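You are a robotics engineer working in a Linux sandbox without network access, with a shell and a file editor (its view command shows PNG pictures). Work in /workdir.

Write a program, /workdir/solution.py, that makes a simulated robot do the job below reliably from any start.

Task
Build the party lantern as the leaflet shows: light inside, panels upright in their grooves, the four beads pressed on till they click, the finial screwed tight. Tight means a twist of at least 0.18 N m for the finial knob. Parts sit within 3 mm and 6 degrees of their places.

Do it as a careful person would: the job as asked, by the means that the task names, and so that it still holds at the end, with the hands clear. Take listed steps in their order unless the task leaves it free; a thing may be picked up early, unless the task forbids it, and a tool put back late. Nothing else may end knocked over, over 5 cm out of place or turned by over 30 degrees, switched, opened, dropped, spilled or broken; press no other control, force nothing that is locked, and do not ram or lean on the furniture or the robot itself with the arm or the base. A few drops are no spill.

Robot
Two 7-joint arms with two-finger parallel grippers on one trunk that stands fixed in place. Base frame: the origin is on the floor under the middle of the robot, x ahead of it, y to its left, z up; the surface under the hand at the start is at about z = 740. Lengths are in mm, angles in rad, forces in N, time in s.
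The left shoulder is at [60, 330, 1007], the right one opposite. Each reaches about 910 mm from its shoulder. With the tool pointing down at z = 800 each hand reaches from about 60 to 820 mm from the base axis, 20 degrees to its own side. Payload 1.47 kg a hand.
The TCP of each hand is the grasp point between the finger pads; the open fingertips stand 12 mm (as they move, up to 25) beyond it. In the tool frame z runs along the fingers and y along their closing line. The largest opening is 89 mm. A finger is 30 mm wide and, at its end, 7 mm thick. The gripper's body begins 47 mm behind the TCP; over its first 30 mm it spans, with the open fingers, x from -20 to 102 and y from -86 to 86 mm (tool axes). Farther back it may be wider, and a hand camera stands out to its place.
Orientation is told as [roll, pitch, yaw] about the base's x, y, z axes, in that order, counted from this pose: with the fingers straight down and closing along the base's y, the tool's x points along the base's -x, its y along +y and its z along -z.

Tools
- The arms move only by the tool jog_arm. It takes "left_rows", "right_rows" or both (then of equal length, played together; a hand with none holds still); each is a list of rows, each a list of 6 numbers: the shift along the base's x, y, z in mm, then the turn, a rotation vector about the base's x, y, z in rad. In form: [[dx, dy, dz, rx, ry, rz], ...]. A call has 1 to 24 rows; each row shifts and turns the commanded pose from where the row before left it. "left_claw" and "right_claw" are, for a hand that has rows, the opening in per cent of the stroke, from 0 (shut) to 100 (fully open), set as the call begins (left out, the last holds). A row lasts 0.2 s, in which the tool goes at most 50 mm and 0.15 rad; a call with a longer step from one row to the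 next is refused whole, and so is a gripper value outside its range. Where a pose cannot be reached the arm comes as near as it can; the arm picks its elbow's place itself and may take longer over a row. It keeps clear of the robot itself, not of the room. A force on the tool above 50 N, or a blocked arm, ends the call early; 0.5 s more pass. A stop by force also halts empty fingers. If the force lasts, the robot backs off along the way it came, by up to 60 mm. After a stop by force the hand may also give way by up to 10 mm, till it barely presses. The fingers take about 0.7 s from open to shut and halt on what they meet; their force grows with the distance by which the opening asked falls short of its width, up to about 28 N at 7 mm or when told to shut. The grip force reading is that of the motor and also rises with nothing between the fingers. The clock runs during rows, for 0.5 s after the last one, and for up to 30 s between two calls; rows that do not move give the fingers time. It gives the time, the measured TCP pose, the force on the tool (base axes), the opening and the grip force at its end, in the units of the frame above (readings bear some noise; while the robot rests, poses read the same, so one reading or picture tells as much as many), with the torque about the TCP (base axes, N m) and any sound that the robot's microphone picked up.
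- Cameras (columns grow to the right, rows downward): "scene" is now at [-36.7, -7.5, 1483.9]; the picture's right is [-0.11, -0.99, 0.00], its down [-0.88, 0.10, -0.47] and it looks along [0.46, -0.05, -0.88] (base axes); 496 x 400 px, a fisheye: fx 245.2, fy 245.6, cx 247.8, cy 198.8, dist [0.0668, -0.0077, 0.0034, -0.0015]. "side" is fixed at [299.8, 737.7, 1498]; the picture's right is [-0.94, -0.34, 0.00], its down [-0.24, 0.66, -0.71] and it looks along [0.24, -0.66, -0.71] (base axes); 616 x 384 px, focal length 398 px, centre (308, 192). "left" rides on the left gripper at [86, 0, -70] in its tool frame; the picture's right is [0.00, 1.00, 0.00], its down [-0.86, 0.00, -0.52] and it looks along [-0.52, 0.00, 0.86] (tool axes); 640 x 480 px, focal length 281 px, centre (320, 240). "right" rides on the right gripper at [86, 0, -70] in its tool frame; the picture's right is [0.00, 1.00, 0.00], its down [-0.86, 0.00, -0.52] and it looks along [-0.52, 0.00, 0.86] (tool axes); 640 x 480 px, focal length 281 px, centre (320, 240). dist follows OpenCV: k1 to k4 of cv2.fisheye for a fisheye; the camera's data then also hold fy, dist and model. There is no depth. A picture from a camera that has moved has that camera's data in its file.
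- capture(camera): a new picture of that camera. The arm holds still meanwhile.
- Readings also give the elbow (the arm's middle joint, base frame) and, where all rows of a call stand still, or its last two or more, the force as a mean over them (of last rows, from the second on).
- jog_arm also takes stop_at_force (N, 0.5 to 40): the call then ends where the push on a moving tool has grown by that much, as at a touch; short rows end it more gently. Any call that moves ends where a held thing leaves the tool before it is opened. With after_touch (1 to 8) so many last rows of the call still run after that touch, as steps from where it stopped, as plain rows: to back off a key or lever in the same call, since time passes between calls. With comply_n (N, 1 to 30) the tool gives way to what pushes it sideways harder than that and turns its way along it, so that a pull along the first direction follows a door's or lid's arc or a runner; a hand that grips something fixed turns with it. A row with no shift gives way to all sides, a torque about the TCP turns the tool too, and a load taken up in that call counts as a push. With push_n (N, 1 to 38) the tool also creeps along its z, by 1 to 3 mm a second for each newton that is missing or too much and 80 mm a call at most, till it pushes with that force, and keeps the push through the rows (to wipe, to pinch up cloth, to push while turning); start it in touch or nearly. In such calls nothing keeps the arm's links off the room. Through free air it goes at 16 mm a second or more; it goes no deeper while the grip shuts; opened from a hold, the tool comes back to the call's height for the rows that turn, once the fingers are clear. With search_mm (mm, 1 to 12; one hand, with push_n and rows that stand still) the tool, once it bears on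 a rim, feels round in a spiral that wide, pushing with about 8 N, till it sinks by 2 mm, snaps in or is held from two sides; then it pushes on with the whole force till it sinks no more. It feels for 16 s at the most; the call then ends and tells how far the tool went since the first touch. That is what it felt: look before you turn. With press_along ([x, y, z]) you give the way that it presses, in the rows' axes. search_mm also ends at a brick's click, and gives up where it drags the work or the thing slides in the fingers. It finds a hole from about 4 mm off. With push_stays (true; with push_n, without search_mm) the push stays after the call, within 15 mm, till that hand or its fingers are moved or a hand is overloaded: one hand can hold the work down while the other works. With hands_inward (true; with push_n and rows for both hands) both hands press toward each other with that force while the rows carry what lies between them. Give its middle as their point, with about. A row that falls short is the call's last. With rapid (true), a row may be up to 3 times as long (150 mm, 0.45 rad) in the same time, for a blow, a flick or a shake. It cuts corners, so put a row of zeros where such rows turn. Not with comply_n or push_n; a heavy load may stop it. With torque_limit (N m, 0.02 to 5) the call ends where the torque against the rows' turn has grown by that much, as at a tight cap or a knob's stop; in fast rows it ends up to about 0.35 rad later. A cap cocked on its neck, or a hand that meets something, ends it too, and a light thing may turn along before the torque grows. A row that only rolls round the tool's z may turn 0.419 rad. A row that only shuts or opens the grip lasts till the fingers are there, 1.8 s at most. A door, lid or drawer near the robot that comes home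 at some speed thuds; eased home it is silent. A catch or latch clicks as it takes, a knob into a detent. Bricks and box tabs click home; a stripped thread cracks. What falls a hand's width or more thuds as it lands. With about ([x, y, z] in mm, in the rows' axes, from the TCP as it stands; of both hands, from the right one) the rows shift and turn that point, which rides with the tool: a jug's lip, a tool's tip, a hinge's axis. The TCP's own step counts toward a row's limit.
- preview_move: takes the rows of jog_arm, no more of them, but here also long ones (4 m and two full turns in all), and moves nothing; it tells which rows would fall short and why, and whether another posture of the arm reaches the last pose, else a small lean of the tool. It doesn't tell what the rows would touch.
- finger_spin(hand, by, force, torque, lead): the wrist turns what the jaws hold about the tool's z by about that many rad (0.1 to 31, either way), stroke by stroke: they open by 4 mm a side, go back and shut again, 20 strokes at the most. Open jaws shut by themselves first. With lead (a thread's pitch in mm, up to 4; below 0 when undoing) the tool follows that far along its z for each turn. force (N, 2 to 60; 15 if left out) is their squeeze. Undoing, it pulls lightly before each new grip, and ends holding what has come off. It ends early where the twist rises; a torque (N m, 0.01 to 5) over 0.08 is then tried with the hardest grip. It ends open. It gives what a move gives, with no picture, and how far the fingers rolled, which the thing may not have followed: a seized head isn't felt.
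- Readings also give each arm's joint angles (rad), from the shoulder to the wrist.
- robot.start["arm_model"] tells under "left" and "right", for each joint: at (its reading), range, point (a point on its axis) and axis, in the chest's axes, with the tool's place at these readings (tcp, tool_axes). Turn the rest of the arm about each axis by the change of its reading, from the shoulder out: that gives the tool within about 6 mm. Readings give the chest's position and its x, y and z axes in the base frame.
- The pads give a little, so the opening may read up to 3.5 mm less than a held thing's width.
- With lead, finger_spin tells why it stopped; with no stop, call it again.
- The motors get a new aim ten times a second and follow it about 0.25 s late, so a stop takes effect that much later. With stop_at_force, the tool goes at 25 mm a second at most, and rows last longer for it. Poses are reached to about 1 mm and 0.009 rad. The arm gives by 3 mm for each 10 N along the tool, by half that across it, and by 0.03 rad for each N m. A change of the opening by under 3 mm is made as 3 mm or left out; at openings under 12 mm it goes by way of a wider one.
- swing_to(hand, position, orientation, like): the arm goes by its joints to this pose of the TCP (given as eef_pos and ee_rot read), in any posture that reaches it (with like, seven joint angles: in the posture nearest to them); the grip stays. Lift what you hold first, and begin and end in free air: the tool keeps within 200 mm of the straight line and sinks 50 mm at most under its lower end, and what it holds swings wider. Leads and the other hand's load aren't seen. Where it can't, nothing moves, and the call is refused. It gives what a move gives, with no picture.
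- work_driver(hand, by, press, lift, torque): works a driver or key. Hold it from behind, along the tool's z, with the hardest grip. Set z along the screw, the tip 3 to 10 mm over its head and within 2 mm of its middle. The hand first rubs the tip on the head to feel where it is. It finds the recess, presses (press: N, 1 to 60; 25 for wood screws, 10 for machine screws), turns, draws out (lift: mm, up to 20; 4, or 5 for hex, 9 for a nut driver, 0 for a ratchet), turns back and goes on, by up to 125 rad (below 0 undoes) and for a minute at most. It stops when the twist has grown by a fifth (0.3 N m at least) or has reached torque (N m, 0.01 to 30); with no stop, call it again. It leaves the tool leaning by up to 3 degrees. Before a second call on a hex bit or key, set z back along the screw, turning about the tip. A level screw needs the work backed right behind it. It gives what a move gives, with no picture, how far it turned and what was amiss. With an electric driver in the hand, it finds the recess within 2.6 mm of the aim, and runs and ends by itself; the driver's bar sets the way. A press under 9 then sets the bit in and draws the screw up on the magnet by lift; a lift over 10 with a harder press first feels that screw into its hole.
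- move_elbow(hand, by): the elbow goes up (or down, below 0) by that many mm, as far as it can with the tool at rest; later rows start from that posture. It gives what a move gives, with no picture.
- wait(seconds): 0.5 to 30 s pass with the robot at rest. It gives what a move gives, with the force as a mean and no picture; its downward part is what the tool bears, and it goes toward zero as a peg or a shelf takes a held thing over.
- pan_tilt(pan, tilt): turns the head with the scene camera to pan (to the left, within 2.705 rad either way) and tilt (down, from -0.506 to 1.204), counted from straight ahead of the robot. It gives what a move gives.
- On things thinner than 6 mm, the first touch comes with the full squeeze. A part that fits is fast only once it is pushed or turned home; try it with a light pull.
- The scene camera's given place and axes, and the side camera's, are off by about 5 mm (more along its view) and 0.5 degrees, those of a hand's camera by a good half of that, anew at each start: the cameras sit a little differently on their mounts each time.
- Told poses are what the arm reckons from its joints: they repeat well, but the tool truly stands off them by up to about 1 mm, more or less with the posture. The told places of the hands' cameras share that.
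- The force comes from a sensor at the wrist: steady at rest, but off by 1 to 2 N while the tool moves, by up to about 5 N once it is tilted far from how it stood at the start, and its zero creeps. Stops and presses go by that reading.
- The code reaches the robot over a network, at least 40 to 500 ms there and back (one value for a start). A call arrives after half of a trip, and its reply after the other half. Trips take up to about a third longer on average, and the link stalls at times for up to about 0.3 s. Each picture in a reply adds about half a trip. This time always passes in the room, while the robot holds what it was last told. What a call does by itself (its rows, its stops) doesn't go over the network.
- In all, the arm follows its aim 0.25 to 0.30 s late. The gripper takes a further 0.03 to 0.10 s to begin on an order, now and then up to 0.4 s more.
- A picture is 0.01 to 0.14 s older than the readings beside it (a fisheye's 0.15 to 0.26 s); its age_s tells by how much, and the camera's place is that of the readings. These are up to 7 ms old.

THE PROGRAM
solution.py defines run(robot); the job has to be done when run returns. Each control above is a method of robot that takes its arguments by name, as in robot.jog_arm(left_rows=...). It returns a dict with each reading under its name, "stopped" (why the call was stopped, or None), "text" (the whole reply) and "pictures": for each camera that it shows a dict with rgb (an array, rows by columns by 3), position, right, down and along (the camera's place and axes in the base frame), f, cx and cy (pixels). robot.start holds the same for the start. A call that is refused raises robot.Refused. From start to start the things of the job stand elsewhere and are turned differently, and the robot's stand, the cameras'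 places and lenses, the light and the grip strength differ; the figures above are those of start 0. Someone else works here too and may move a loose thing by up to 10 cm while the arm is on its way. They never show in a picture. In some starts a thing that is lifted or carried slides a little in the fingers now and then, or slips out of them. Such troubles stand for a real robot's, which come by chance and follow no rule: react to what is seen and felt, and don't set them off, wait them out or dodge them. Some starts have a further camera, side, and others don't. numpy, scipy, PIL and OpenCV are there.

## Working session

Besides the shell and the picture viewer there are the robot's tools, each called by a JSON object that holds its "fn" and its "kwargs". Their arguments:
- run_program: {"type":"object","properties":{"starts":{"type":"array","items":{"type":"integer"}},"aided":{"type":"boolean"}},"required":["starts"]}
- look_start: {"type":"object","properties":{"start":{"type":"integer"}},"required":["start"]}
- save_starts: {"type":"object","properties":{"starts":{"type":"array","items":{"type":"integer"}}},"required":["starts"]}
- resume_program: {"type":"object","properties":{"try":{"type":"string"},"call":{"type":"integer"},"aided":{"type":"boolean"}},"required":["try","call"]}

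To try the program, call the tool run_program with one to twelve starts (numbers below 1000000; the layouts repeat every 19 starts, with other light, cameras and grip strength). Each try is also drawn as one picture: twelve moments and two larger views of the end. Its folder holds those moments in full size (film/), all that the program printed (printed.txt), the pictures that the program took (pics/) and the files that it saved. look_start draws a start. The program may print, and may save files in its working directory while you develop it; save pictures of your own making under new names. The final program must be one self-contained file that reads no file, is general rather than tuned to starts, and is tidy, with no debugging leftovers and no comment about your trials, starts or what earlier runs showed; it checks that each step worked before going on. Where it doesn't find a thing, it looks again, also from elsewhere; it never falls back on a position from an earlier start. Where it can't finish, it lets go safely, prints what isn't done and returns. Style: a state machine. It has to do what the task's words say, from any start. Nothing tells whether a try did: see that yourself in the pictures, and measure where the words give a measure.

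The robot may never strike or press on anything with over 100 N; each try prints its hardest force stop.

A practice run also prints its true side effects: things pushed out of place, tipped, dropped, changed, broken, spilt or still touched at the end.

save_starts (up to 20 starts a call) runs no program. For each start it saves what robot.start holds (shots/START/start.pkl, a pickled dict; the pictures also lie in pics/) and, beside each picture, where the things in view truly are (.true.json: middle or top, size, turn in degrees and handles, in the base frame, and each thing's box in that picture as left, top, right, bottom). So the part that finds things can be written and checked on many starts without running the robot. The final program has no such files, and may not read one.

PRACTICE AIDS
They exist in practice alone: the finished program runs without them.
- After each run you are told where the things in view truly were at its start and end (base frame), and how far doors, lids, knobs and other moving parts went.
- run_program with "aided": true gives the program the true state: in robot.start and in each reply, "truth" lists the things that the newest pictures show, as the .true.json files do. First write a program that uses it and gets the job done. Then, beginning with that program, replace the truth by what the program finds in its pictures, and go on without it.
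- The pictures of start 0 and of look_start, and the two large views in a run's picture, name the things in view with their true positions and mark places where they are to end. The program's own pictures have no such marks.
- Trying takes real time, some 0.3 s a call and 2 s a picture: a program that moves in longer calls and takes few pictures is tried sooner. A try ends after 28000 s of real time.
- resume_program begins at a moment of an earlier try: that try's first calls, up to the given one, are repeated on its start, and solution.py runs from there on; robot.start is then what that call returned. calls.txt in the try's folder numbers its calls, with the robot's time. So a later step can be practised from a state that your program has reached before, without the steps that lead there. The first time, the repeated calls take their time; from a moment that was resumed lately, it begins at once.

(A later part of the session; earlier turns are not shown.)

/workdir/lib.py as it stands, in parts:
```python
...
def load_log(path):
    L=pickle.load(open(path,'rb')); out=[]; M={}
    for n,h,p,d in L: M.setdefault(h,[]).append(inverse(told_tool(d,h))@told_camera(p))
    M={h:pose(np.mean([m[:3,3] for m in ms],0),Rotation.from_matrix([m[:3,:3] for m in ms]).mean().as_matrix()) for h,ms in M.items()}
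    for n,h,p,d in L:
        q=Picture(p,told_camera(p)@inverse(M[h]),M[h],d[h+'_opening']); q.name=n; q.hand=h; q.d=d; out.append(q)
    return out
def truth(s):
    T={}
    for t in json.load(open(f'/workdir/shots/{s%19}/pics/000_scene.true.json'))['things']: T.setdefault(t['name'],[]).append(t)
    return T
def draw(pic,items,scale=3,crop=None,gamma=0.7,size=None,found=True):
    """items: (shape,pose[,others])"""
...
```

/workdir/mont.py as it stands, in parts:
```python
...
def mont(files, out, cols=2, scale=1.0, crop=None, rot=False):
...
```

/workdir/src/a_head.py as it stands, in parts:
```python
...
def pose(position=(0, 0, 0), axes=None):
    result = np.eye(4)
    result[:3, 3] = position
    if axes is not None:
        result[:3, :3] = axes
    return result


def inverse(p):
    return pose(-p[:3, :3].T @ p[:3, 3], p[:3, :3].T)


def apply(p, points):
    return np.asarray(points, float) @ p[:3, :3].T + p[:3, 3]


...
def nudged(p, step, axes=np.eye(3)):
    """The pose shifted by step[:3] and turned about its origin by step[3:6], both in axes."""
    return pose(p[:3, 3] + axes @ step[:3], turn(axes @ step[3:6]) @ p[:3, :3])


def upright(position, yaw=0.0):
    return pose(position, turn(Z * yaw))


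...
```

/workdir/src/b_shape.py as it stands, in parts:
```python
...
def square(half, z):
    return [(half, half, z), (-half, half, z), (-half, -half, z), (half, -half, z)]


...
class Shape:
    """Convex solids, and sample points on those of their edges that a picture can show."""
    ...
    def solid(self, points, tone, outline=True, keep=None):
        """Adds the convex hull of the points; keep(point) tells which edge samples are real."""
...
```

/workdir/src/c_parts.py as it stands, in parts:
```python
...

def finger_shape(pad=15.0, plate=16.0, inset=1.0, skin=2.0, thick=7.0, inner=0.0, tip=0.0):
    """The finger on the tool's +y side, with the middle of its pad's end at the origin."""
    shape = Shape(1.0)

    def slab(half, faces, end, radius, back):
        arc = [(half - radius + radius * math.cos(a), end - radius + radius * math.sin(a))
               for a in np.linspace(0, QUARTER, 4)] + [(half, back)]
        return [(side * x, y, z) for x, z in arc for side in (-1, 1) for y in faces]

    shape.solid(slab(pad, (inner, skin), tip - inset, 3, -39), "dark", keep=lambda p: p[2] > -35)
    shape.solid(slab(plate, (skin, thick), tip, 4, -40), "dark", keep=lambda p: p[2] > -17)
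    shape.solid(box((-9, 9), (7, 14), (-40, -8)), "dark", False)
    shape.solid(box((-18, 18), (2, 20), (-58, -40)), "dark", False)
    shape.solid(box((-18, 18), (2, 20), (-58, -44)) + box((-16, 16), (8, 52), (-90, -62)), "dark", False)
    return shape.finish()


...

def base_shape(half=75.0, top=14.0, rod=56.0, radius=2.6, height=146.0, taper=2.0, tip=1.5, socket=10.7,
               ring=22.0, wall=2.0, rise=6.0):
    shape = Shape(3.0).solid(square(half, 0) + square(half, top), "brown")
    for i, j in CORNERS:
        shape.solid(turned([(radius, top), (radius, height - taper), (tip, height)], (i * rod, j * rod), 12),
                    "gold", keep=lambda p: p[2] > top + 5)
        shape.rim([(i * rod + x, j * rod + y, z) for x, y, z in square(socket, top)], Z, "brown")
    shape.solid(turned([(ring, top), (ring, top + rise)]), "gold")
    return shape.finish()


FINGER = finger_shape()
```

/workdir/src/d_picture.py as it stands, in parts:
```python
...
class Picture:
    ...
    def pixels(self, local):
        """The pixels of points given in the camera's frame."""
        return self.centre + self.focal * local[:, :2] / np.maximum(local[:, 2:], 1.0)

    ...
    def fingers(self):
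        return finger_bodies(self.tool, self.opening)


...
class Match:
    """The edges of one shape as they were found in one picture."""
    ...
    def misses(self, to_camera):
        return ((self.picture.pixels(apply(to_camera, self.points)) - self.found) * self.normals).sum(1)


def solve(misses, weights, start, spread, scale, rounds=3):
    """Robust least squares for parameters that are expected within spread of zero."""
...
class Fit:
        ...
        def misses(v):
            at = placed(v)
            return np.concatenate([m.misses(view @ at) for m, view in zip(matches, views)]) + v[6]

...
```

View /workdir/v/a.png

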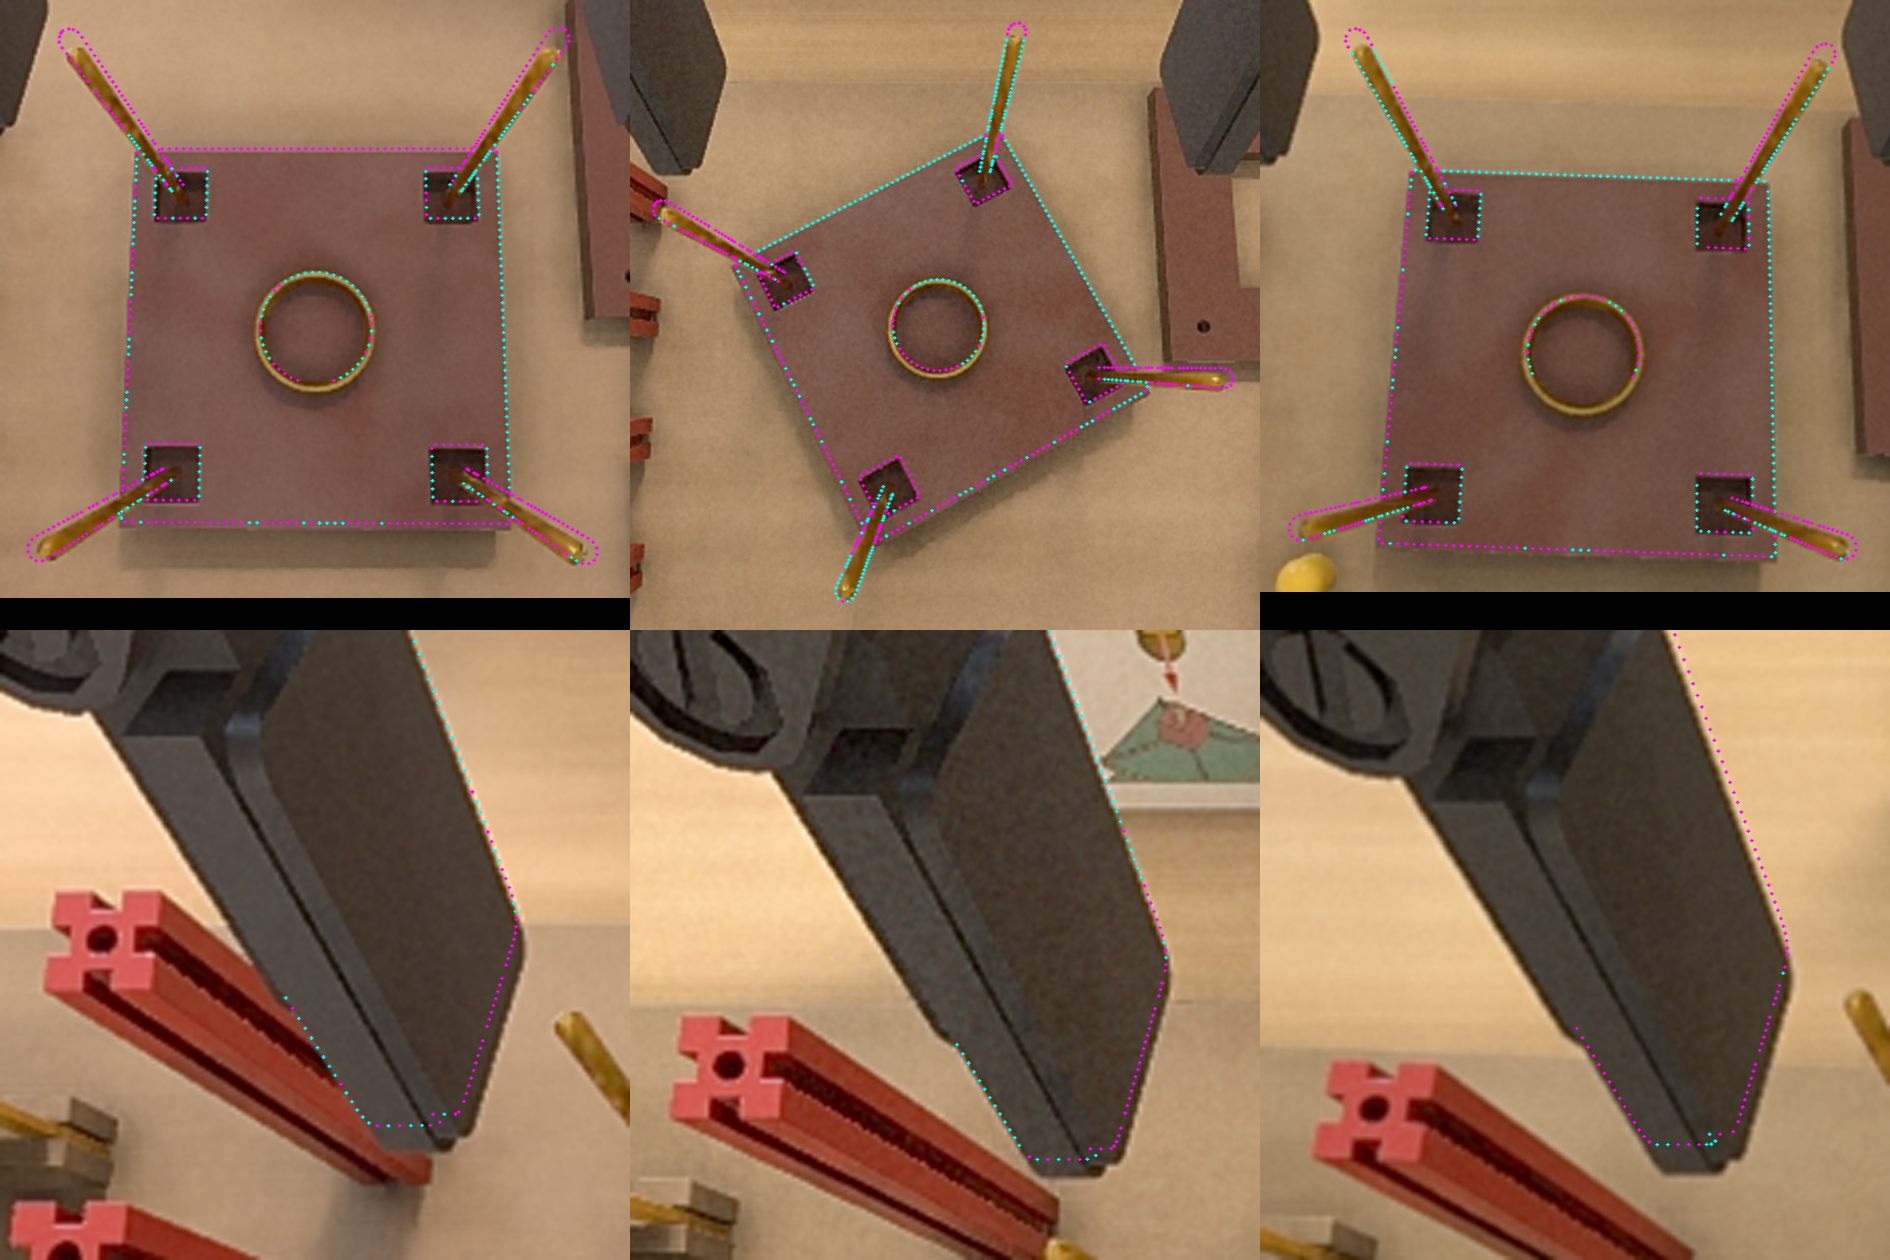

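```bash
cd /workdir; sed -i 's/shape.solid(box((-9, 9), (7, 14), (-40, -8)), "dark", False)/shape.solid(box((-8, 8), (7, 13), (-40, -8)), "dark", False)/; s/shape.solid(box((-18, 18), (2, 20), (-58, -40)), "dark", False)/shape.solid(box((-17, 17), (2, 20), (-58, -41)), "dark", False)/' src/c_parts.py
cat > dims.py <<'EOF'
from lib import *
import inspect
from scipy.spatial import cKDTree
import scipy.sparse as sp
def defaults(f): return {k:v.default for k,v in inspect.signature(f).parameters.items()}
class Joint:
    """params: name -> (values, spread). obs: dict(pic, shape=key, at=fn(P)->pose in base frame given tool, deps=[names], others)"""
    def __init__(s): s.v={}; s.sp={}; s.obs=[]; s.shapes={}
    def par(s,n,spread):
        if n not in s.v: s.sp[n]=np.array(spread,float); s.v[n]=np.zeros(len(spread))
    def shape(s,key,builder,free,**fixed):
        s.shapes[key]=(builder,list(free),{**defaults(builder),**fixed}); s.par(('dim',key),list(free.values()))
    def dims(s,key,v=None):
        b,names,d=s.shapes[key]; v=s.v['dim',key] if v is None else v
        return {**d,**{n:d[n]+x for n,x in zip(names,v)}}
    def build(s,key,v=None): return s.shapes[key][0](**s.dims(key,v))
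    def picture(s,pic,mkey,err=(.3,.3,.3,.0007,.0007,.0007)):
        if not hasattr(pic,'m0'): pic.m0=pic.mount; pic.t0=pic.tool
        pic.mkey=('mount',mkey); s.par(pic.mkey,[4,4,10,.01,.01,.01]); s.par(('pic',id(pic)),err); s.par(('bias',mkey),[.3])
    def add(s,pic,key,at,deps,others=lambda V:[],fingers=True):
        s.obs.append(dict(pic=pic,key=key,at=at,deps=[pic.mkey,('pic',id(pic)),('bias',pic.mkey[1])]+deps,others=others,fingers=fingers))
    def setpic(s,p,V):
        p.mount=nudged(p.m0,V[p.mkey],p.m0[:3,:3]); p.tool=nudged(p.t0,V['pic',id(p)])
    def run(s,reaches):
        names=list(s.v); off=np.cumsum([0]+[len(s.v[n]) for n in names]); ix=dict(zip(names,off)); N=off[-1]
        spread=np.concatenate([s.sp[n] for n in names])
        for reach in reaches:
            S={k:s.build(k) for k in s.shapes}
            SP={k:[s.build(k,s.v['dim',k]+0.05*e) for e in np.eye(len(s.v['dim',k]))] for k in s.shapes}
            H=np.zeros((N,N)); g=np.zeros(N); allr={}
            for o in s.obs:
                p=o['pic']; s.setpic(p,s.v); at=o['at'](s.v,p); oth=o['others'](s.v)+(p.fingers() if o['fingers'] else [])
                m=Match(p,S[o['key']],at,oth,reach)
                if not len(m.off): continue
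                def f(V):
                    s.setpic(p,V); return m.misses(inverse(p.camera)@o['at'](V,p))+V['bias',p.mkey[1]][0]
                r=f(s.v); J=[]; cols=[]
                for n in o['deps']:
                    for k in range(len(s.v[n])):
                        e=min(s.sp[n][k],1)*1e-3; V=dict(s.v); V[n]=s.v[n].copy(); V[n][k]+=e
                        J.append((f(V)-r)/e); cols.append(ix[n]+k)
                s.setpic(p,s.v); tc=inverse(p.camera)@at; px=p.pixels(apply(tc,m.points))
                e0=S[o['key']].edges; i0=cKDTree(e0[:,:3]).query(m.points)[1]; feat=lambda e: np.c_[e[:,:3],6*(e[:,6:9]+e[:,9:12])]
                for k,S2 in enumerate(SP[o['key']]):
                    if not hasattr(S2,'tree'): S2.tree=cKDTree(feat(S2.edges))
                    e2=S2.edges[S2.tree.query(feat(e0[i0]))[1]]
                    q=e2[:,:3]+e2[:,3:6]*((m.points-e2[:,:3])*e2[:,3:6]).sum(1)[:,None]
                    d=((p.pixels(apply(tc,q))-px)*m.normals).sum(1)/0.05
                    d[np.linalg.norm(q-m.points,axis=1)>0.3]=0
                    J.append(d); cols.append(ix['dim',o['key']]+k)
                J=np.array(J).T; w=m.weights/(1+(r/(.3*reach))**2); cols=np.array(cols)
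                H[np.ix_(cols,cols)]+=J.T@(J*w[:,None]); g[cols]+=J.T@(w*r); allr.setdefault(o['key'],[]).append(r[m.weights>.5])
            x=np.concatenate([s.v[n] for n in names])
            Hn=H*spread[:,None]*spread+np.eye(N); x=x-spread*np.linalg.solve(Hn,g*spread+x/spread)
            s.sd=np.sqrt(np.diag(np.linalg.inv(Hn)))*spread
            for n in names: s.v[n]=x[ix[n]:ix[n]+len(s.v[n])]
        for o in s.obs: s.setpic(o['pic'],s.v)
        print('median miss',{k:round(float(np.median(np.abs(np.concatenate(r)))),3) for k,r in allr.items()})
        for k in s.shapes:
            print(k,', '.join(f"{n}={s.dims(k)[n]:.2f}(±{s.sd[ix['dim',k]+i]:.2f})" for i,n in enumerate(s.shapes[k][1])))
EOF
cat > cal2.py <<'EOF'
from dims import *
J=Joint(); keep=[]
J.shape('base',base_shape,dict(half=.2,top=3,rod=2,radius=1,height=3,taper=1,tip=1,socket=1,ring=3,rise=3),height=143,top=15,rod=56.5,ring=24,radius=2.4)
J.shape('finger',finger_shape,dict(pad=1,plate=1,inset=1,skin=1,thick=1,inner=1,tip=3),tip=2.0)
for s in (2,4,16):
    P=load_log(f'runs/004_start{s}/log.pkl'); t=truth(s)['lantern base'][0]
    B0=upright([*t['centre'][:2],749],math.radians(t['yaw']))
    for p in P:
        k=('B',s,p.hand); J.par(k,[1,1,.5,.001,.001,.02]); J.picture(p,(s,p.hand))
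        if p.name in('base','start'): J.add(p,'base',lambda V,p,k=k,B0=B0:nudged(B0,V[k]),[k])
        if p.opening>80:
          for i in (0,1): J.add(p,'finger',lambda V,p,i=i:p.fingers()[i][1],[],fingers=False)
    keep.append((P,B0,s))
J.run([14,12,10,8,6,4,3,2,2,2])
for n,v in J.v.items():
    if n[0] in('mount','B'): print(n,v[:3],v[3:]*1000)
    if n[0]=='bias': print(n,v)
print(np.std([v for n,v in J.v.items() if n[0]=='pic'],0)*[1,1,1,1000,1000,1000])
base=J.build('base'); F=J.build('finger'); F.isfinger=1
ims=[]
for P,B0,s in keep:
    ims.append(draw(P[4],[(base,nudged(B0,J.v['B',s,'left']))],size=630))
    p=P[{2:3,4:7,16:9}[s]]
    ims.append(draw(p,[(F,a) for _,a in p.fingers()],crop=[400,270,560,430] if s==2 else [230,270,410,430],size=630))
mont(ims[::2]+ims[1::2],'v/a.png',3)
EOF
time python3 cal2.py
```

```text
median miss {'base': 0.206, 'finger': 0.133}
base half=74.99(±0.08), top=7.51(±0.30), rod=54.89(±0.05), radius=2.66(±0.03), height=134.01(±0.46), taper=2.30(±0.36), tip=1.14(±0.30), socket=9.99(±0.05), ring=24.06(±0.08), rise=5.37(±0.26)
finger pad=14.54(±0.04), plate=15.68(±0.44), inset=1.34(±0.50), skin=2.88(±0.31), thick=6.03(±0.33), inner=-0.92(±0.07), tip=9.17(±0.57)
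('B', 2, 'left') [0.45 0.59 2.32] [ 0.2  -1.09  9.21]
('mount', (2, 'left')) [-0.62 -6.28 13.57] [-3.36  5.16  4.17]
('bias', (2, 'left')) [-0.43]
('B', 2, 'right') [0.28 0.91 2.27] [ 0.77 -0.73 12.16]
('mount', (2, 'right')) [-1.22 -4.01  5.71] [ 2.08 -2.08 -8.07]
('bias', (2, 'right')) [-0.4]
('B', 4, 'left') [ 0.2  -0.51  1.69] [ 0.29  0.77 -1.15]
('mount', (4, 'left')) [ 1.61 -3.79  9.98] [ 0.33 -4.48  3.2 ]
('bias', (4, 'left')) [-0.42]
('B', 4, 'right') [ 0.85 -0.39  2.27] [ 1.45 -0.19  0.46]
('mount', (4, 'right')) [-0.5  -3.38  9.52] [ 1.67  0.34 -2.2 ]
('bias', (4, 'right')) [-0.46]
('B', 16, 'left') [-0.54  0.02  2.01] [ 0.09 -0.24 -1.26]
('mount', (16, 'left')) [-1.18 -4.55  7.6 ] [-3.13 -2.23 -1.03]
('bias', (16, 'left')) [-0.44]
('B', 16, 'right') [-0.04  1.24  1.64] [0.92 0.93 2.2 ]
('mount', (16, 'right')) [-1.7  -2.49 12.28] [ 6.77  2.57 -4.87]
('bias', (16, 'right')) [-0.49]
[0.9  0.2  0.14 0.26 0.79 0.27]
real	0m10.297s
user	0m11.194s
sys	0m0.315s
```

View /workdir/v/a.png

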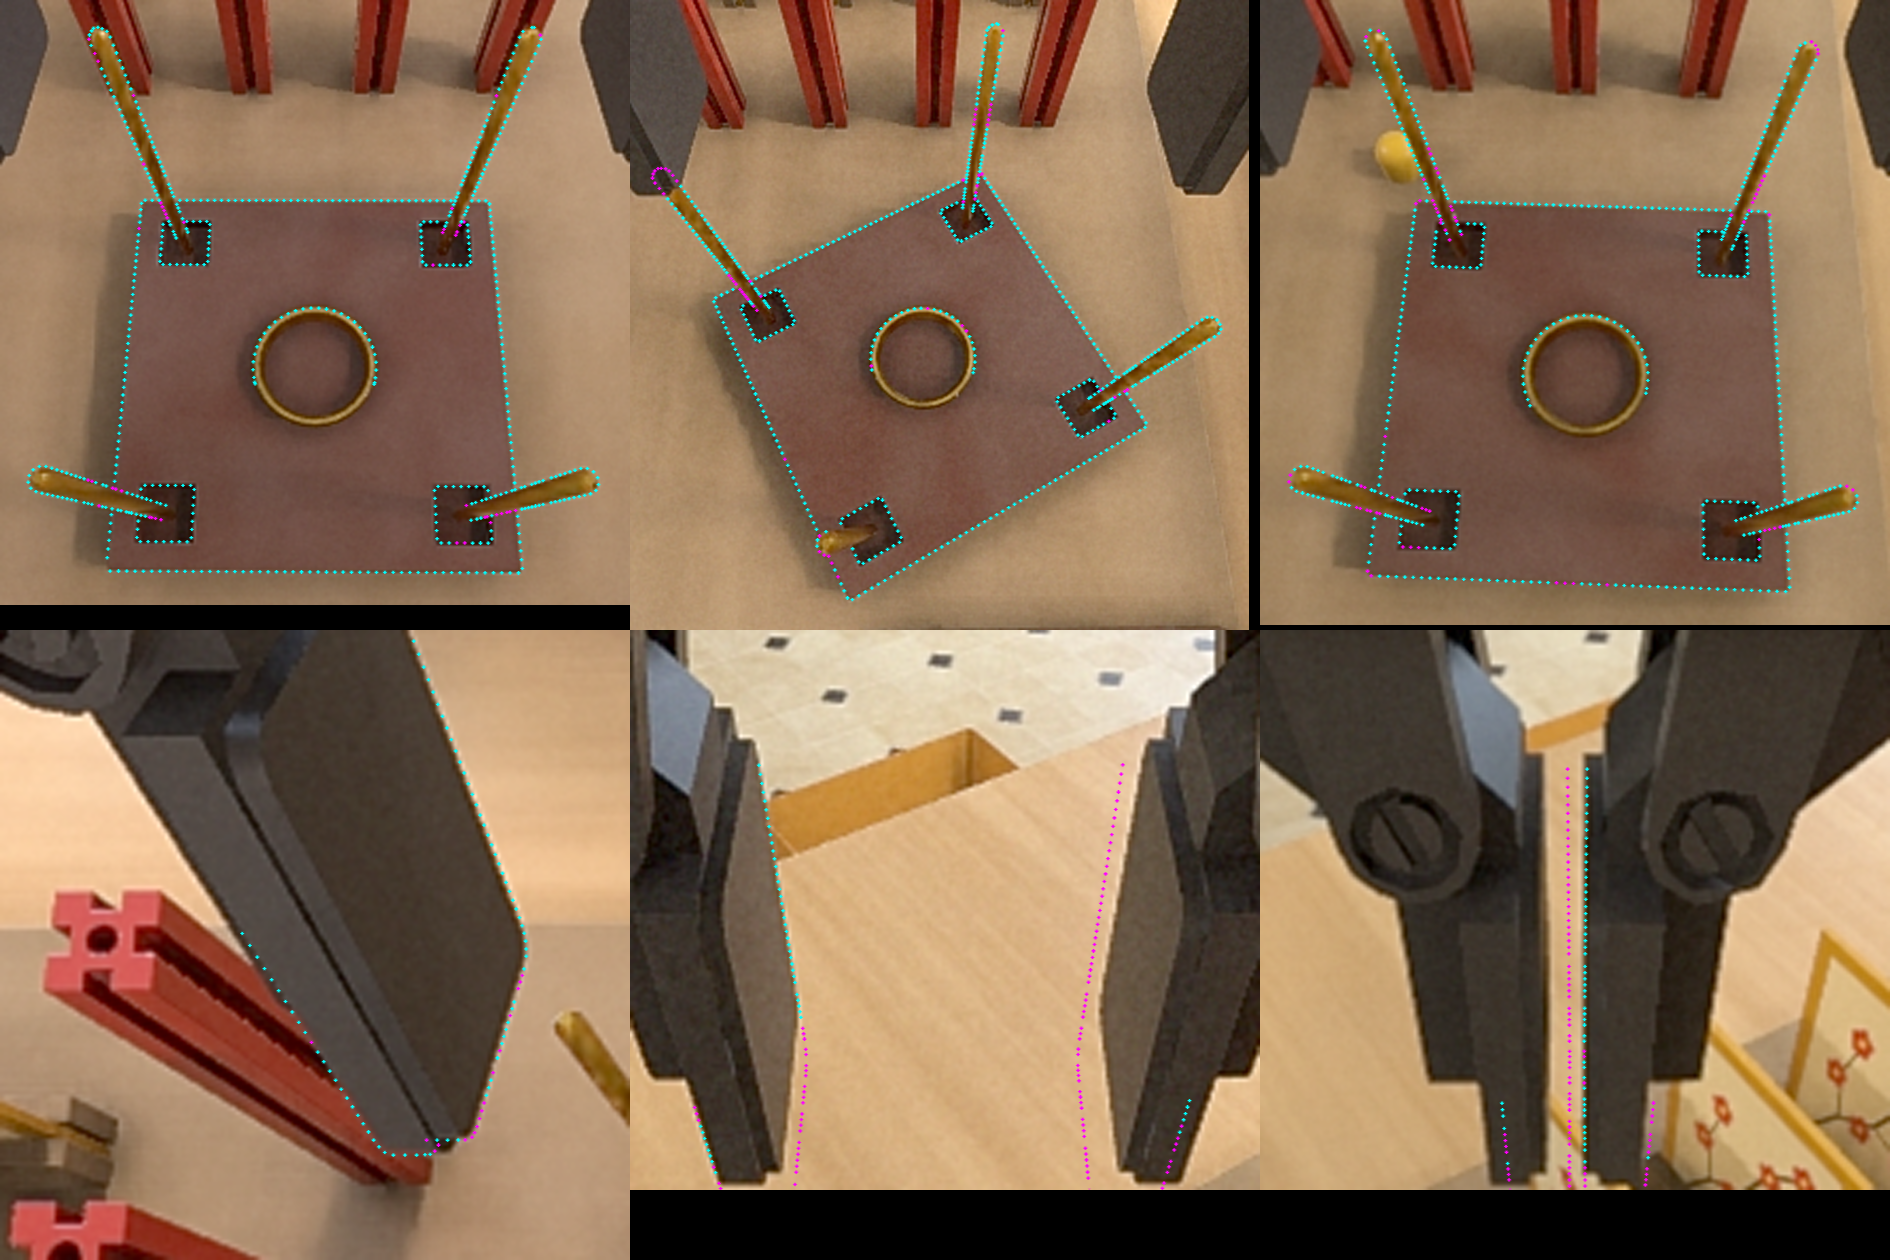

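```bash
cd /workdir; cat > cal2.py <<'EOF'
from dims import *
J=Joint(); keep=[]
J.shape('base',base_shape,dict(half=.2,top=3,rod=2,radius=1,height=.02,taper=1,tip=1,socket=1,ring=3,rise=3),height=146,top=18,rod=55,ring=24,radius=2.6,socket=10.3)
for s in (2,4,16):
    P=load_log(f'runs/004_start{s}/log.pkl'); t=truth(s)['lantern base'][0]
    B0=upright([*t['centre'][:2],749],math.radians(t['yaw']))
    for p in P:
        k=('B',s,p.hand); J.par(k,[1,1,.5,.001,.001,.02]); J.picture(p,(s,p.hand))
        if p.name in('base','start'): J.add(p,'base',lambda V,p,k=k,B0=B0:nudged(B0,V[k]),[k])
    keep.append((P,B0,s))
J.run([14,12,10,8,6,4,3,2,2,2])
for n,v in J.v.items():
    if n[0] in('mount','B'): print(n,v[:3],v[3:]*1000)
    if n[0]=='bias': print(n,v)
print(np.std([v for n,v in J.v.items() if n[0]=='pic'],0)*[1,1,1,1000,1000,1000])
base=J.build('base'); F=FINGER
ims=[]
for P,B0,s in keep:
    ims.append(draw(P[2],[(base,nudged(B0,J.v['B',s,'left']))],size=630))
    p=P[{2:3,4:7,16:9}[s]]
    ims.append(draw(p,[(F,a) for _,a in p.fingers()],crop=[400,270,560,430] if s==2 else [230,270,410,430],size=630))
mont(ims[::2]+ims[1::2],'v/a.png',3)
EOF
time python3 cal2.py
```

```text
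median miss {'base': 0.208}
base half=74.86(±0.08), top=5.22(±0.28), rod=54.82(±0.05), radius=2.61(±0.03), height=146.00(±0.02), taper=1.93(±0.95), tip=2.16(±0.55), socket=10.04(±0.05), ring=24.03(±0.08), rise=4.83(±0.25)
('B', 2, 'left') [0.38 0.7  2.66] [ 0.13 -0.98 -0.53]
('mount', (2, 'left')) [ 0.37 -6.46 15.82] [-2.97  1.51 13.38]
('bias', (2, 'left')) [-0.39]
('B', 2, 'right') [0.17 1.   2.46] [ 0.59 -0.54 17.26]
('mount', (2, 'right')) [-1.26 -4.71  8.08] [  1.71  -0.72 -12.99]
('bias', (2, 'right')) [-0.37]
('B', 4, 'left') [ 0.16 -0.7   2.32] [ 0.7   0.69 -7.98]
('mount', (4, 'left')) [ 1.48 -4.3  11.82] [ 0.07 -5.78  9.73]
('bias', (4, 'left')) [-0.38]
('B', 4, 'right') [ 0.73 -0.46  2.52] [ 1.54 -0.52 12.52]
('mount', (4, 'right')) [-1.68 -3.87 11.66] [  1.77   5.05 -13.55]
('bias', (4, 'right')) [-0.39]
('B', 16, 'left') [-0.76 -0.02  1.84] [ 0.33 -0.78 -8.08]
('mount', (16, 'left')) [-0.34 -6.01 10.23] [-4.4  -5.17  5.51]
('bias', (16, 'left')) [-0.4]
('B', 16, 'right') [-0.19  1.42  0.77] [0.52 0.46 7.81]
('mount', (16, 'right')) [-1.96 -4.69 15.54] [ 4.41  4.17 -9.95]
('bias', (16, 'right')) [-0.4]
[0.99 0.21 0.15 0.29 0.82 0.14]
real	0m7.671s
user	0m8.635s
sys	0m0.244s
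```

View /workdir/v/a.png

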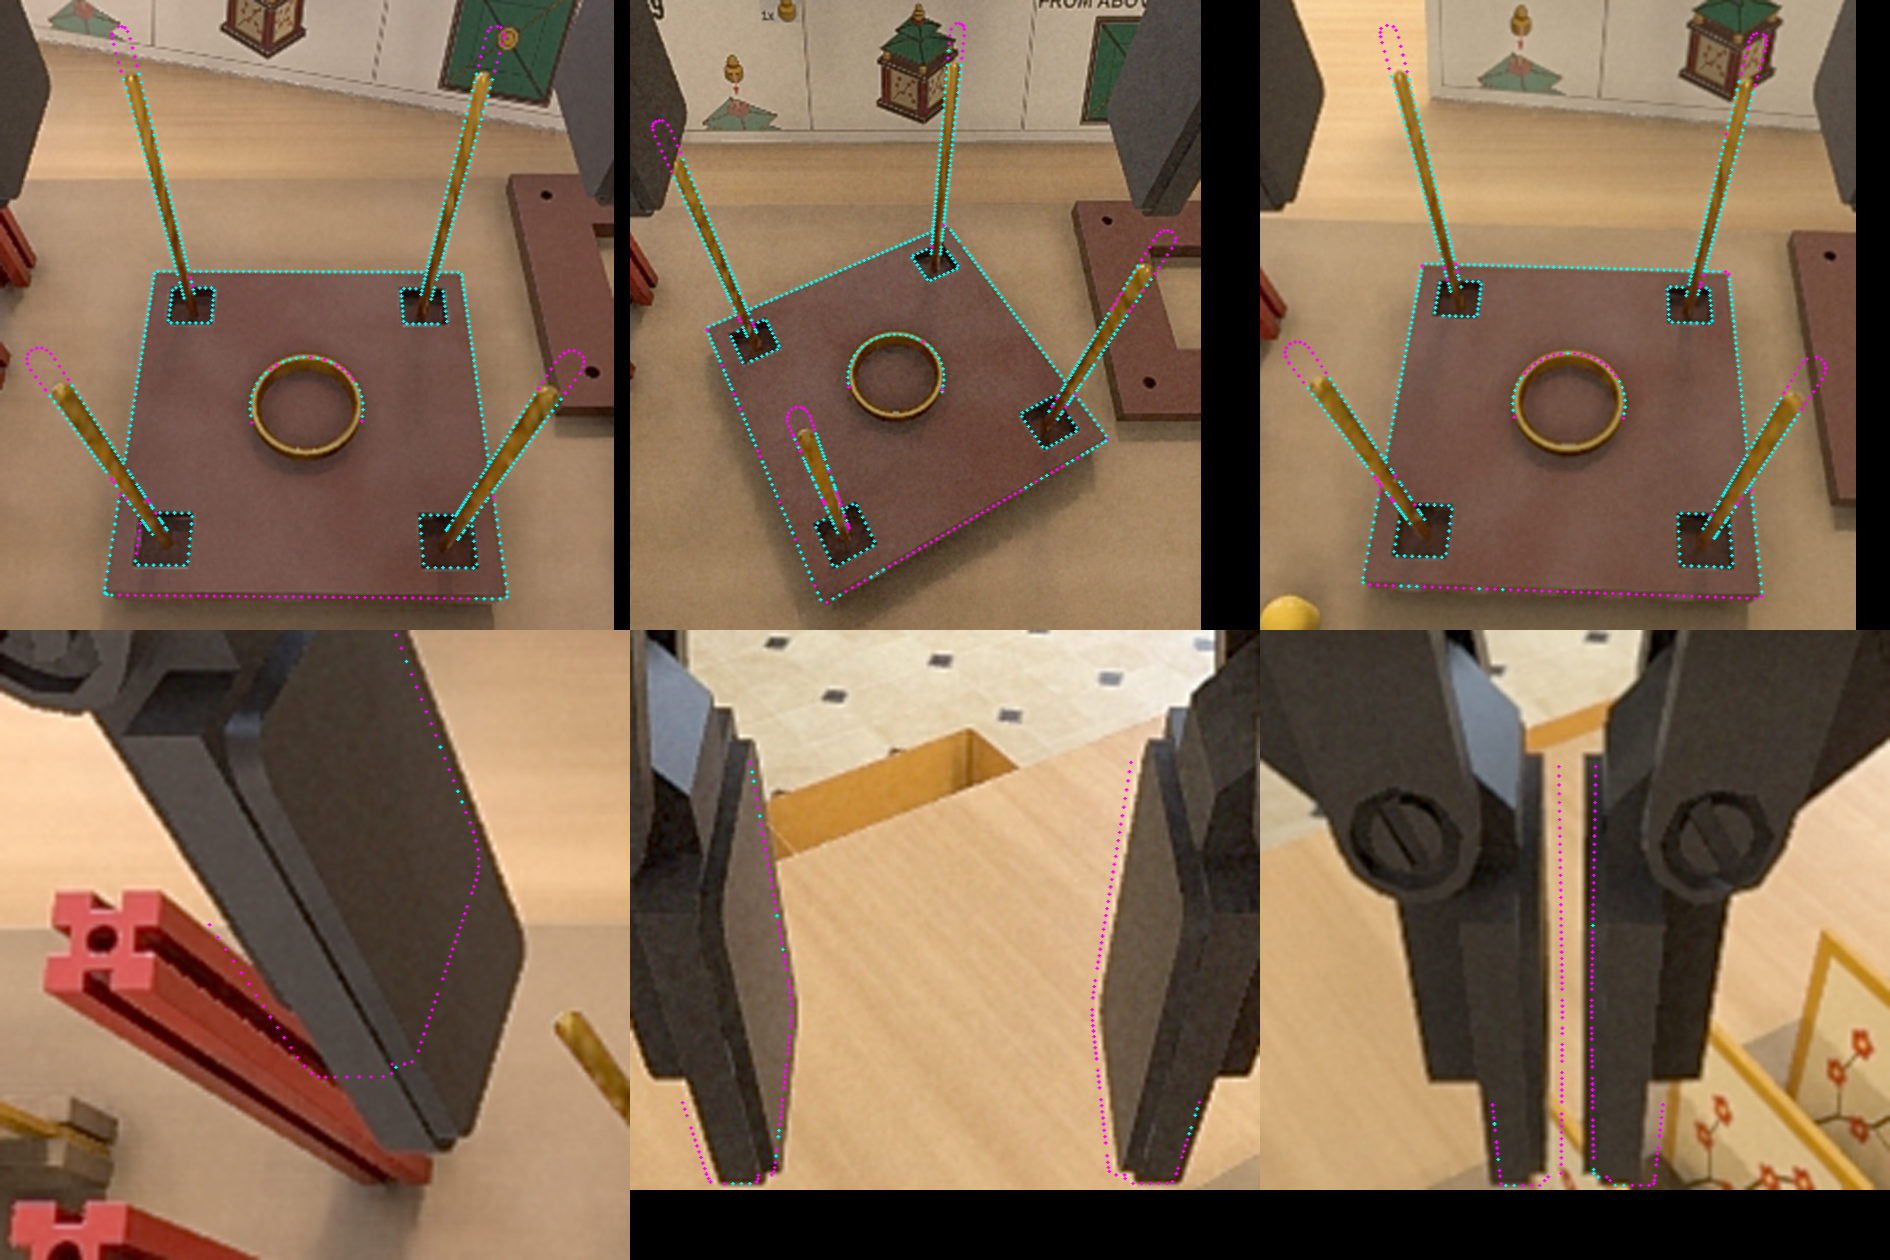

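```bash
cd /workdir; python3 - <<'EOF'
s=open('src/c_parts.py').read()
s=s.replace('''Shape(3.0).solid(square(half, 0) + square(half, top), "brown")''','''Shape(3.0).solid(square(half, 0) + square(half, top), "brown", False)
    shape.rim(square(half, top)[::-1], Z, "brown")''')
open('src/c_parts.py','w').write(s)
s=open('cal2.py').read()
s=s.replace("for s in (2,4,16):","J.shape('finger',finger_shape,dict(pad=1,plate=1,inset=1,skin=1,thick=1,inner=1,tip=3),tip=2.0)\nfor s in (2,4,16):")
s=s.replace("    keep.append","""        if p.opening>80 or ALL:
          for i in (0,1): J.add(p,'finger',lambda V,p,i=i:p.fingers()[i][1],[],fingers=False)
    keep.append""").replace("J=Joint()","import sys; ALL=len(sys.argv)>1\nJ=Joint()").replace("F=FINGER","F=J.build('finger'); F.isfinger=1")
open('cal2.py','w').write(s)
EOF
time python3 cal2.py
```

```text
median miss {'base': 0.185, 'finger': 0.121}
base half=74.98(±0.08), top=19.73(±0.33), rod=54.97(±0.05), radius=2.53(±0.03), height=146.00(±0.02), taper=2.13(±0.32), tip=1.17(±0.28), socket=10.20(±0.05), ring=23.87(±0.08), rise=5.48(±0.25)
finger pad=14.77(±0.04), plate=16.00(±0.47), inset=1.27(±0.52), skin=3.74(±0.33), thick=6.95(±0.35), inner=0.03(±0.07), tip=0.47(±0.60)
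('B', 2, 'left') [0.49 0.87 0.15] [ 0.62 -0.95 10.7 ]
('mount', (2, 'left')) [-0.85 -2.67  4.07] [-4.65  6.46  2.96]
('bias', (2, 'left')) [-0.23]
('B', 2, 'right') [0.43 0.71 0.23] [ 0.63 -0.89  9.42]
('mount', (2, 'right')) [-0.92 -0.29 -4.02] [ 1.34 -3.71 -5.66]
('bias', (2, 'right')) [-0.23]
('B', 4, 'left') [ 0.41 -0.19 -0.4 ] [ 0.66  0.56 -0.01]
('mount', (4, 'left')) [ 1.48 -0.22  0.41] [-1.6  -3.59  2.08]
('bias', (4, 'left')) [-0.23]
('B', 4, 'right') [ 0.98 -0.62  0.19] [ 0.88 -0.32 -0.77]
('mount', (4, 'right')) [-0.37  0.27 -0.07] [ 0.1  -0.52 -1.26]
('bias', (4, 'right')) [-0.27]
('B', 16, 'left') [-0.59  0.29 -0.01] [ 0.52 -0.25  0.45]
('mount', (16, 'left')) [-1.4  -0.97 -2.01] [-4.9  -1.11 -2.27]
('bias', (16, 'left')) [-0.25]
('B', 16, 'right') [-0.42  0.92 -0.33] [0.8  0.81 1.59]
('mount', (16, 'right')) [-1.59  1.04  2.76] [ 4.02  1.81 -4.12]
('bias', (16, 'right')) [-0.26]
[0.16 0.18 0.1  0.17 0.18 0.16]
real	0m10.903s
user	0m11.754s
sys	0m0.355s
```

View /workdir/v/a.png

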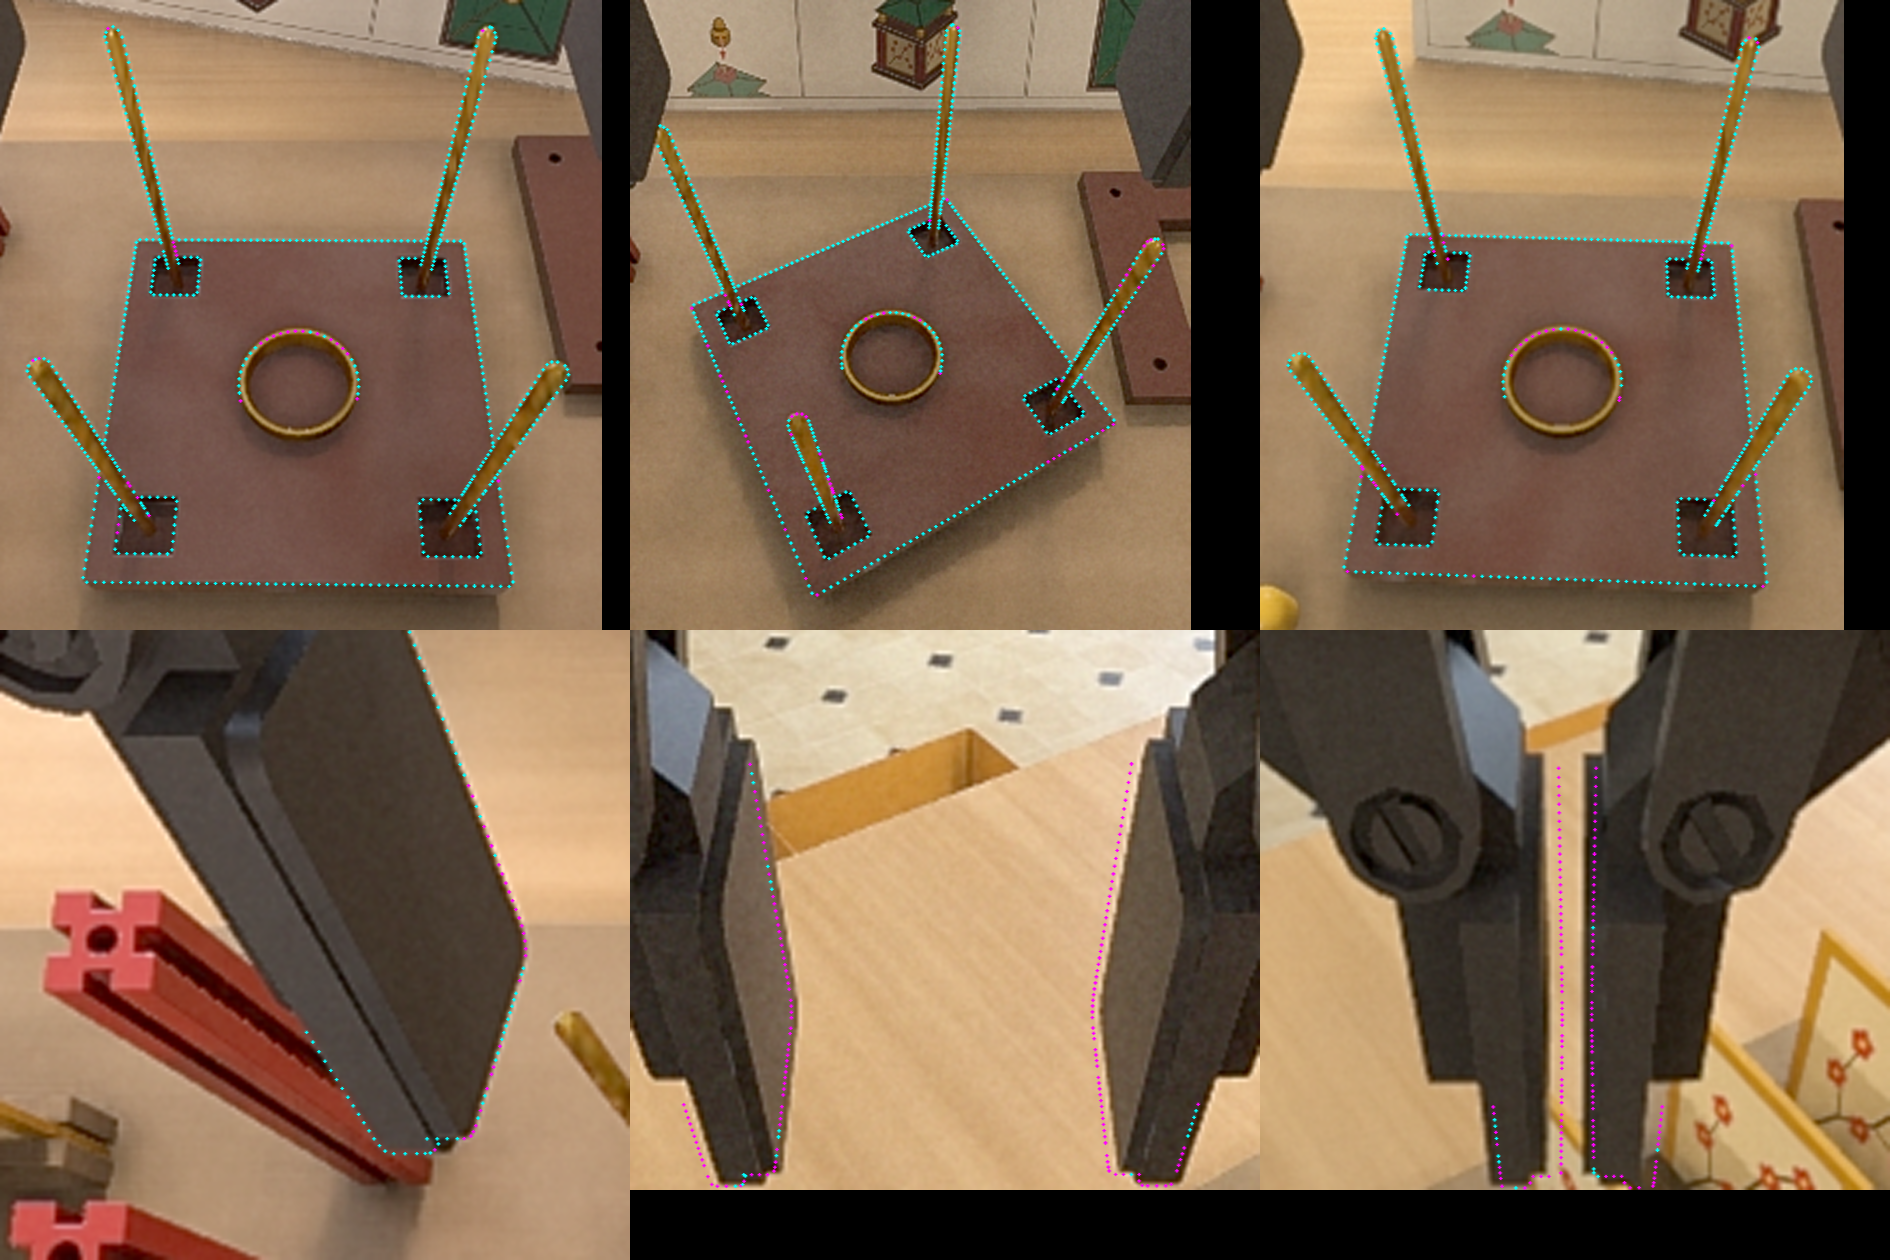

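```bash
cd /workdir; python3 - <<'EOF'
s=open('src/c_parts.py').read()
s=s.replace("inner=0.0, tip=0.0):","inner=0.0, tip=0.0, r1=3.0, r2=4.0):").replace("tip - inset, 3, -39","tip - inset, r1, -39").replace("tip, 4, -40","tip, r2, -40")
s=s.replace("half=75.0, top=14.0, rod=56.0, radius=2.6, height=146.0, taper=2.0, tip=1.5, socket=10.7","half=75.0, top=20.0, rod=55.0, radius=2.5, height=146.0, taper=2.0, tip=1.2, socket=10.25").replace("ring=22.0, wall=2.0, rise=6.0","ring=23.9, wall=2.0, rise=5.6")
s=s.replace('''shape.solid(box((-8, 8), (7, 13), (-40, -8)), "dark", False)''','''shape.solid(box((-8, 8), (7, 12), (-40, -10)), "dark", False)''')
open('src/c_parts.py','w').write(s)
EOF
cat > cal3.py <<'EOF'
from dims import *
J=Joint(); keep=[]
J.shape('base',base_shape,dict(half=.02,rod=.02,radius=1,taper=1,tip=1,socket=1,ring=3,rise=3))
J.shape('finger',finger_shape,dict(pad=1,plate=1,inset=1,skin=1,thick=1,inner=1,tip=3,r1=2,r2=2),inset=0.6,r1=2.5,r2=3)
for s in (2,4,16):
    P=load_log(f'runs/004_start{s}/log.pkl'); t=truth(s)['lantern base'][0]
    B0=upright([*t['centre'][:2],749],math.radians(t['yaw']))
    for p in P:
        k=('B',s,p.hand); J.par(k,[1,1,.5,.001,.001,.02]); J.picture(p,(s,p.hand))
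        if p.name in('base','start'): J.add(p,'base',lambda V,p,k=k,B0=B0:nudged(B0,V[k]),[k])
        for i in (0,1):
            fk=('F',s,p.hand,p.opening if p.opening<80 else 89,i); J.par(fk,[1e-3,2 if p.opening<80 else .1,1 if p.opening<80 else 1e-3])
            J.add(p,'finger',lambda V,p,i=i,fk=fk:p.fingers()[i][1]@pose(V[fk]),[fk],fingers=False)
    keep.append((P,B0,s))
J.run([14,12,10,8,6,4,3,2,2,2])
for n,v in J.v.items():
    if n[0] in('mount',): print(n,v[:3],v[3:]*1000)
    if n[0]=='F' and n[4]==0: print(n,v[1:],J.v[n[:4]+(1,)][1:])
print(np.std([v for n,v in J.v.items() if n[0]=='pic'],0)*[1,1,1,1000,1000,1000])
F=J.build('finger'); F.isfinger=1
ims=[]
for P,B0,s in keep:
    p=P[{2:3,4:7,16:9}[s]]
    ims.append(draw(p,[(F,a@pose(J.v['F',s,'left',p.opening if p.opening<80 else 89,i])) for i,(_,a) in enumerate(p.fingers())],crop=[420,275,500,375] if s==2 else [250,270,390,400],size=630))
mont(ims,'v/a.png',3)
pickle.dump({n[1]:v for n,v in J.v.items() if n[0]=='mount'},open('mounts.pkl','wb'))
EOF
time python3 cal3.py
```

```text
median miss {'base': 0.187, 'finger': 0.143}
base half=75.00(±0.02), rod=55.00(±0.02), radius=2.52(±0.02), taper=1.97(±0.12), tip=0.90(±0.28), socket=10.22(±0.04), ring=23.86(±0.06), rise=5.41(±0.25)
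finger pad=14.86(±0.09), plate=19.45(±0.14), inset=-2.35(±0.18), skin=2.19(±0.08), thick=4.54(±0.11), inner=0.15(±0.07), tip=-3.33(±0.25), r1=3.00(±0.24), r2=4.42(±0.39)
('mount', (2, 'left')) [-0.78 -2.52  3.9 ] [-4.43  6.26  3.03]
('F', 2, 'left', 89, 0) [-0.07 -0.  ] [-0.15  0.  ]
('mount', (2, 'right')) [-0.84 -0.18 -4.29] [ 1.33 -3.99 -5.39]
('F', 2, 'right', 89, 0) [-0.02 -0.  ] [-0.08  0.  ]
('F', 2, 'left', 61.9, 0) [-0.09 -0.1 ] [-0.14 -0.17]
('F', 2, 'left', 40.0, 0) [-0.15 -0.3 ] [ 0.3  -0.21]
('F', 2, 'left', 20.0, 0) [3.41 0.22] [2.42 0.18]
('F', 2, 'left', 3.9, 0) [2.68 0.23] [-0.11 -0.18]
('mount', (4, 'left')) [ 1.39 -0.17  0.09] [-1.63 -3.41  2.01]
('F', 4, 'left', 89, 0) [-0.1  0. ] [ 0.03 -0.  ]
('mount', (4, 'right')) [-0.36  0.29 -0.46] [-0.18 -0.8  -0.89]
('F', 4, 'right', 89, 0) [-0.05 -0.  ] [0.04 0.  ]
('F', 4, 'left', 62.0, 0) [-0.24 -0.07] [ 0.56 -0.92]
('F', 4, 'left', 40.0, 0) [ 1.56 -1.45] [ 1.47 -1.71]
('F', 4, 'left', 20.0, 0) [ 2.7  -0.29] [2.77 0.19]
('F', 4, 'left', 4.0, 0) [ 2.2  -0.32] [ 1.12 -0.2 ]
('mount', (16, 'left')) [-1.36 -0.9  -2.4 ] [-5.   -1.12 -2.28]
('F', 16, 'left', 89, 0) [ 0.05 -0.  ] [-0.04  0.  ]
('mount', (16, 'right')) [-1.53  0.98  2.05] [ 3.45  1.5  -3.66]
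('F', 16, 'right', 89, 0) [ 0.15 -0.  ] [ 0.12 -0.  ]
('F', 16, 'left', 61.9, 0) [ 0.01 -0.17] [ 0.9  -0.44]
('F', 16, 'left', 40.0, 0) [-0.06 -0.21] [ 3.66 -0.03]
('F', 16, 'left', 20.0, 0) [3.27 0.17] [2.99 1.28]
('F', 16, 'left', 3.9, 0) [ 2.3  -0.42] [-0.01 -0.16]
[0.14 0.16 0.1  0.17 0.18 0.17]
real	0m9.932s
user	0m10.885s
sys	0m0.280s
```

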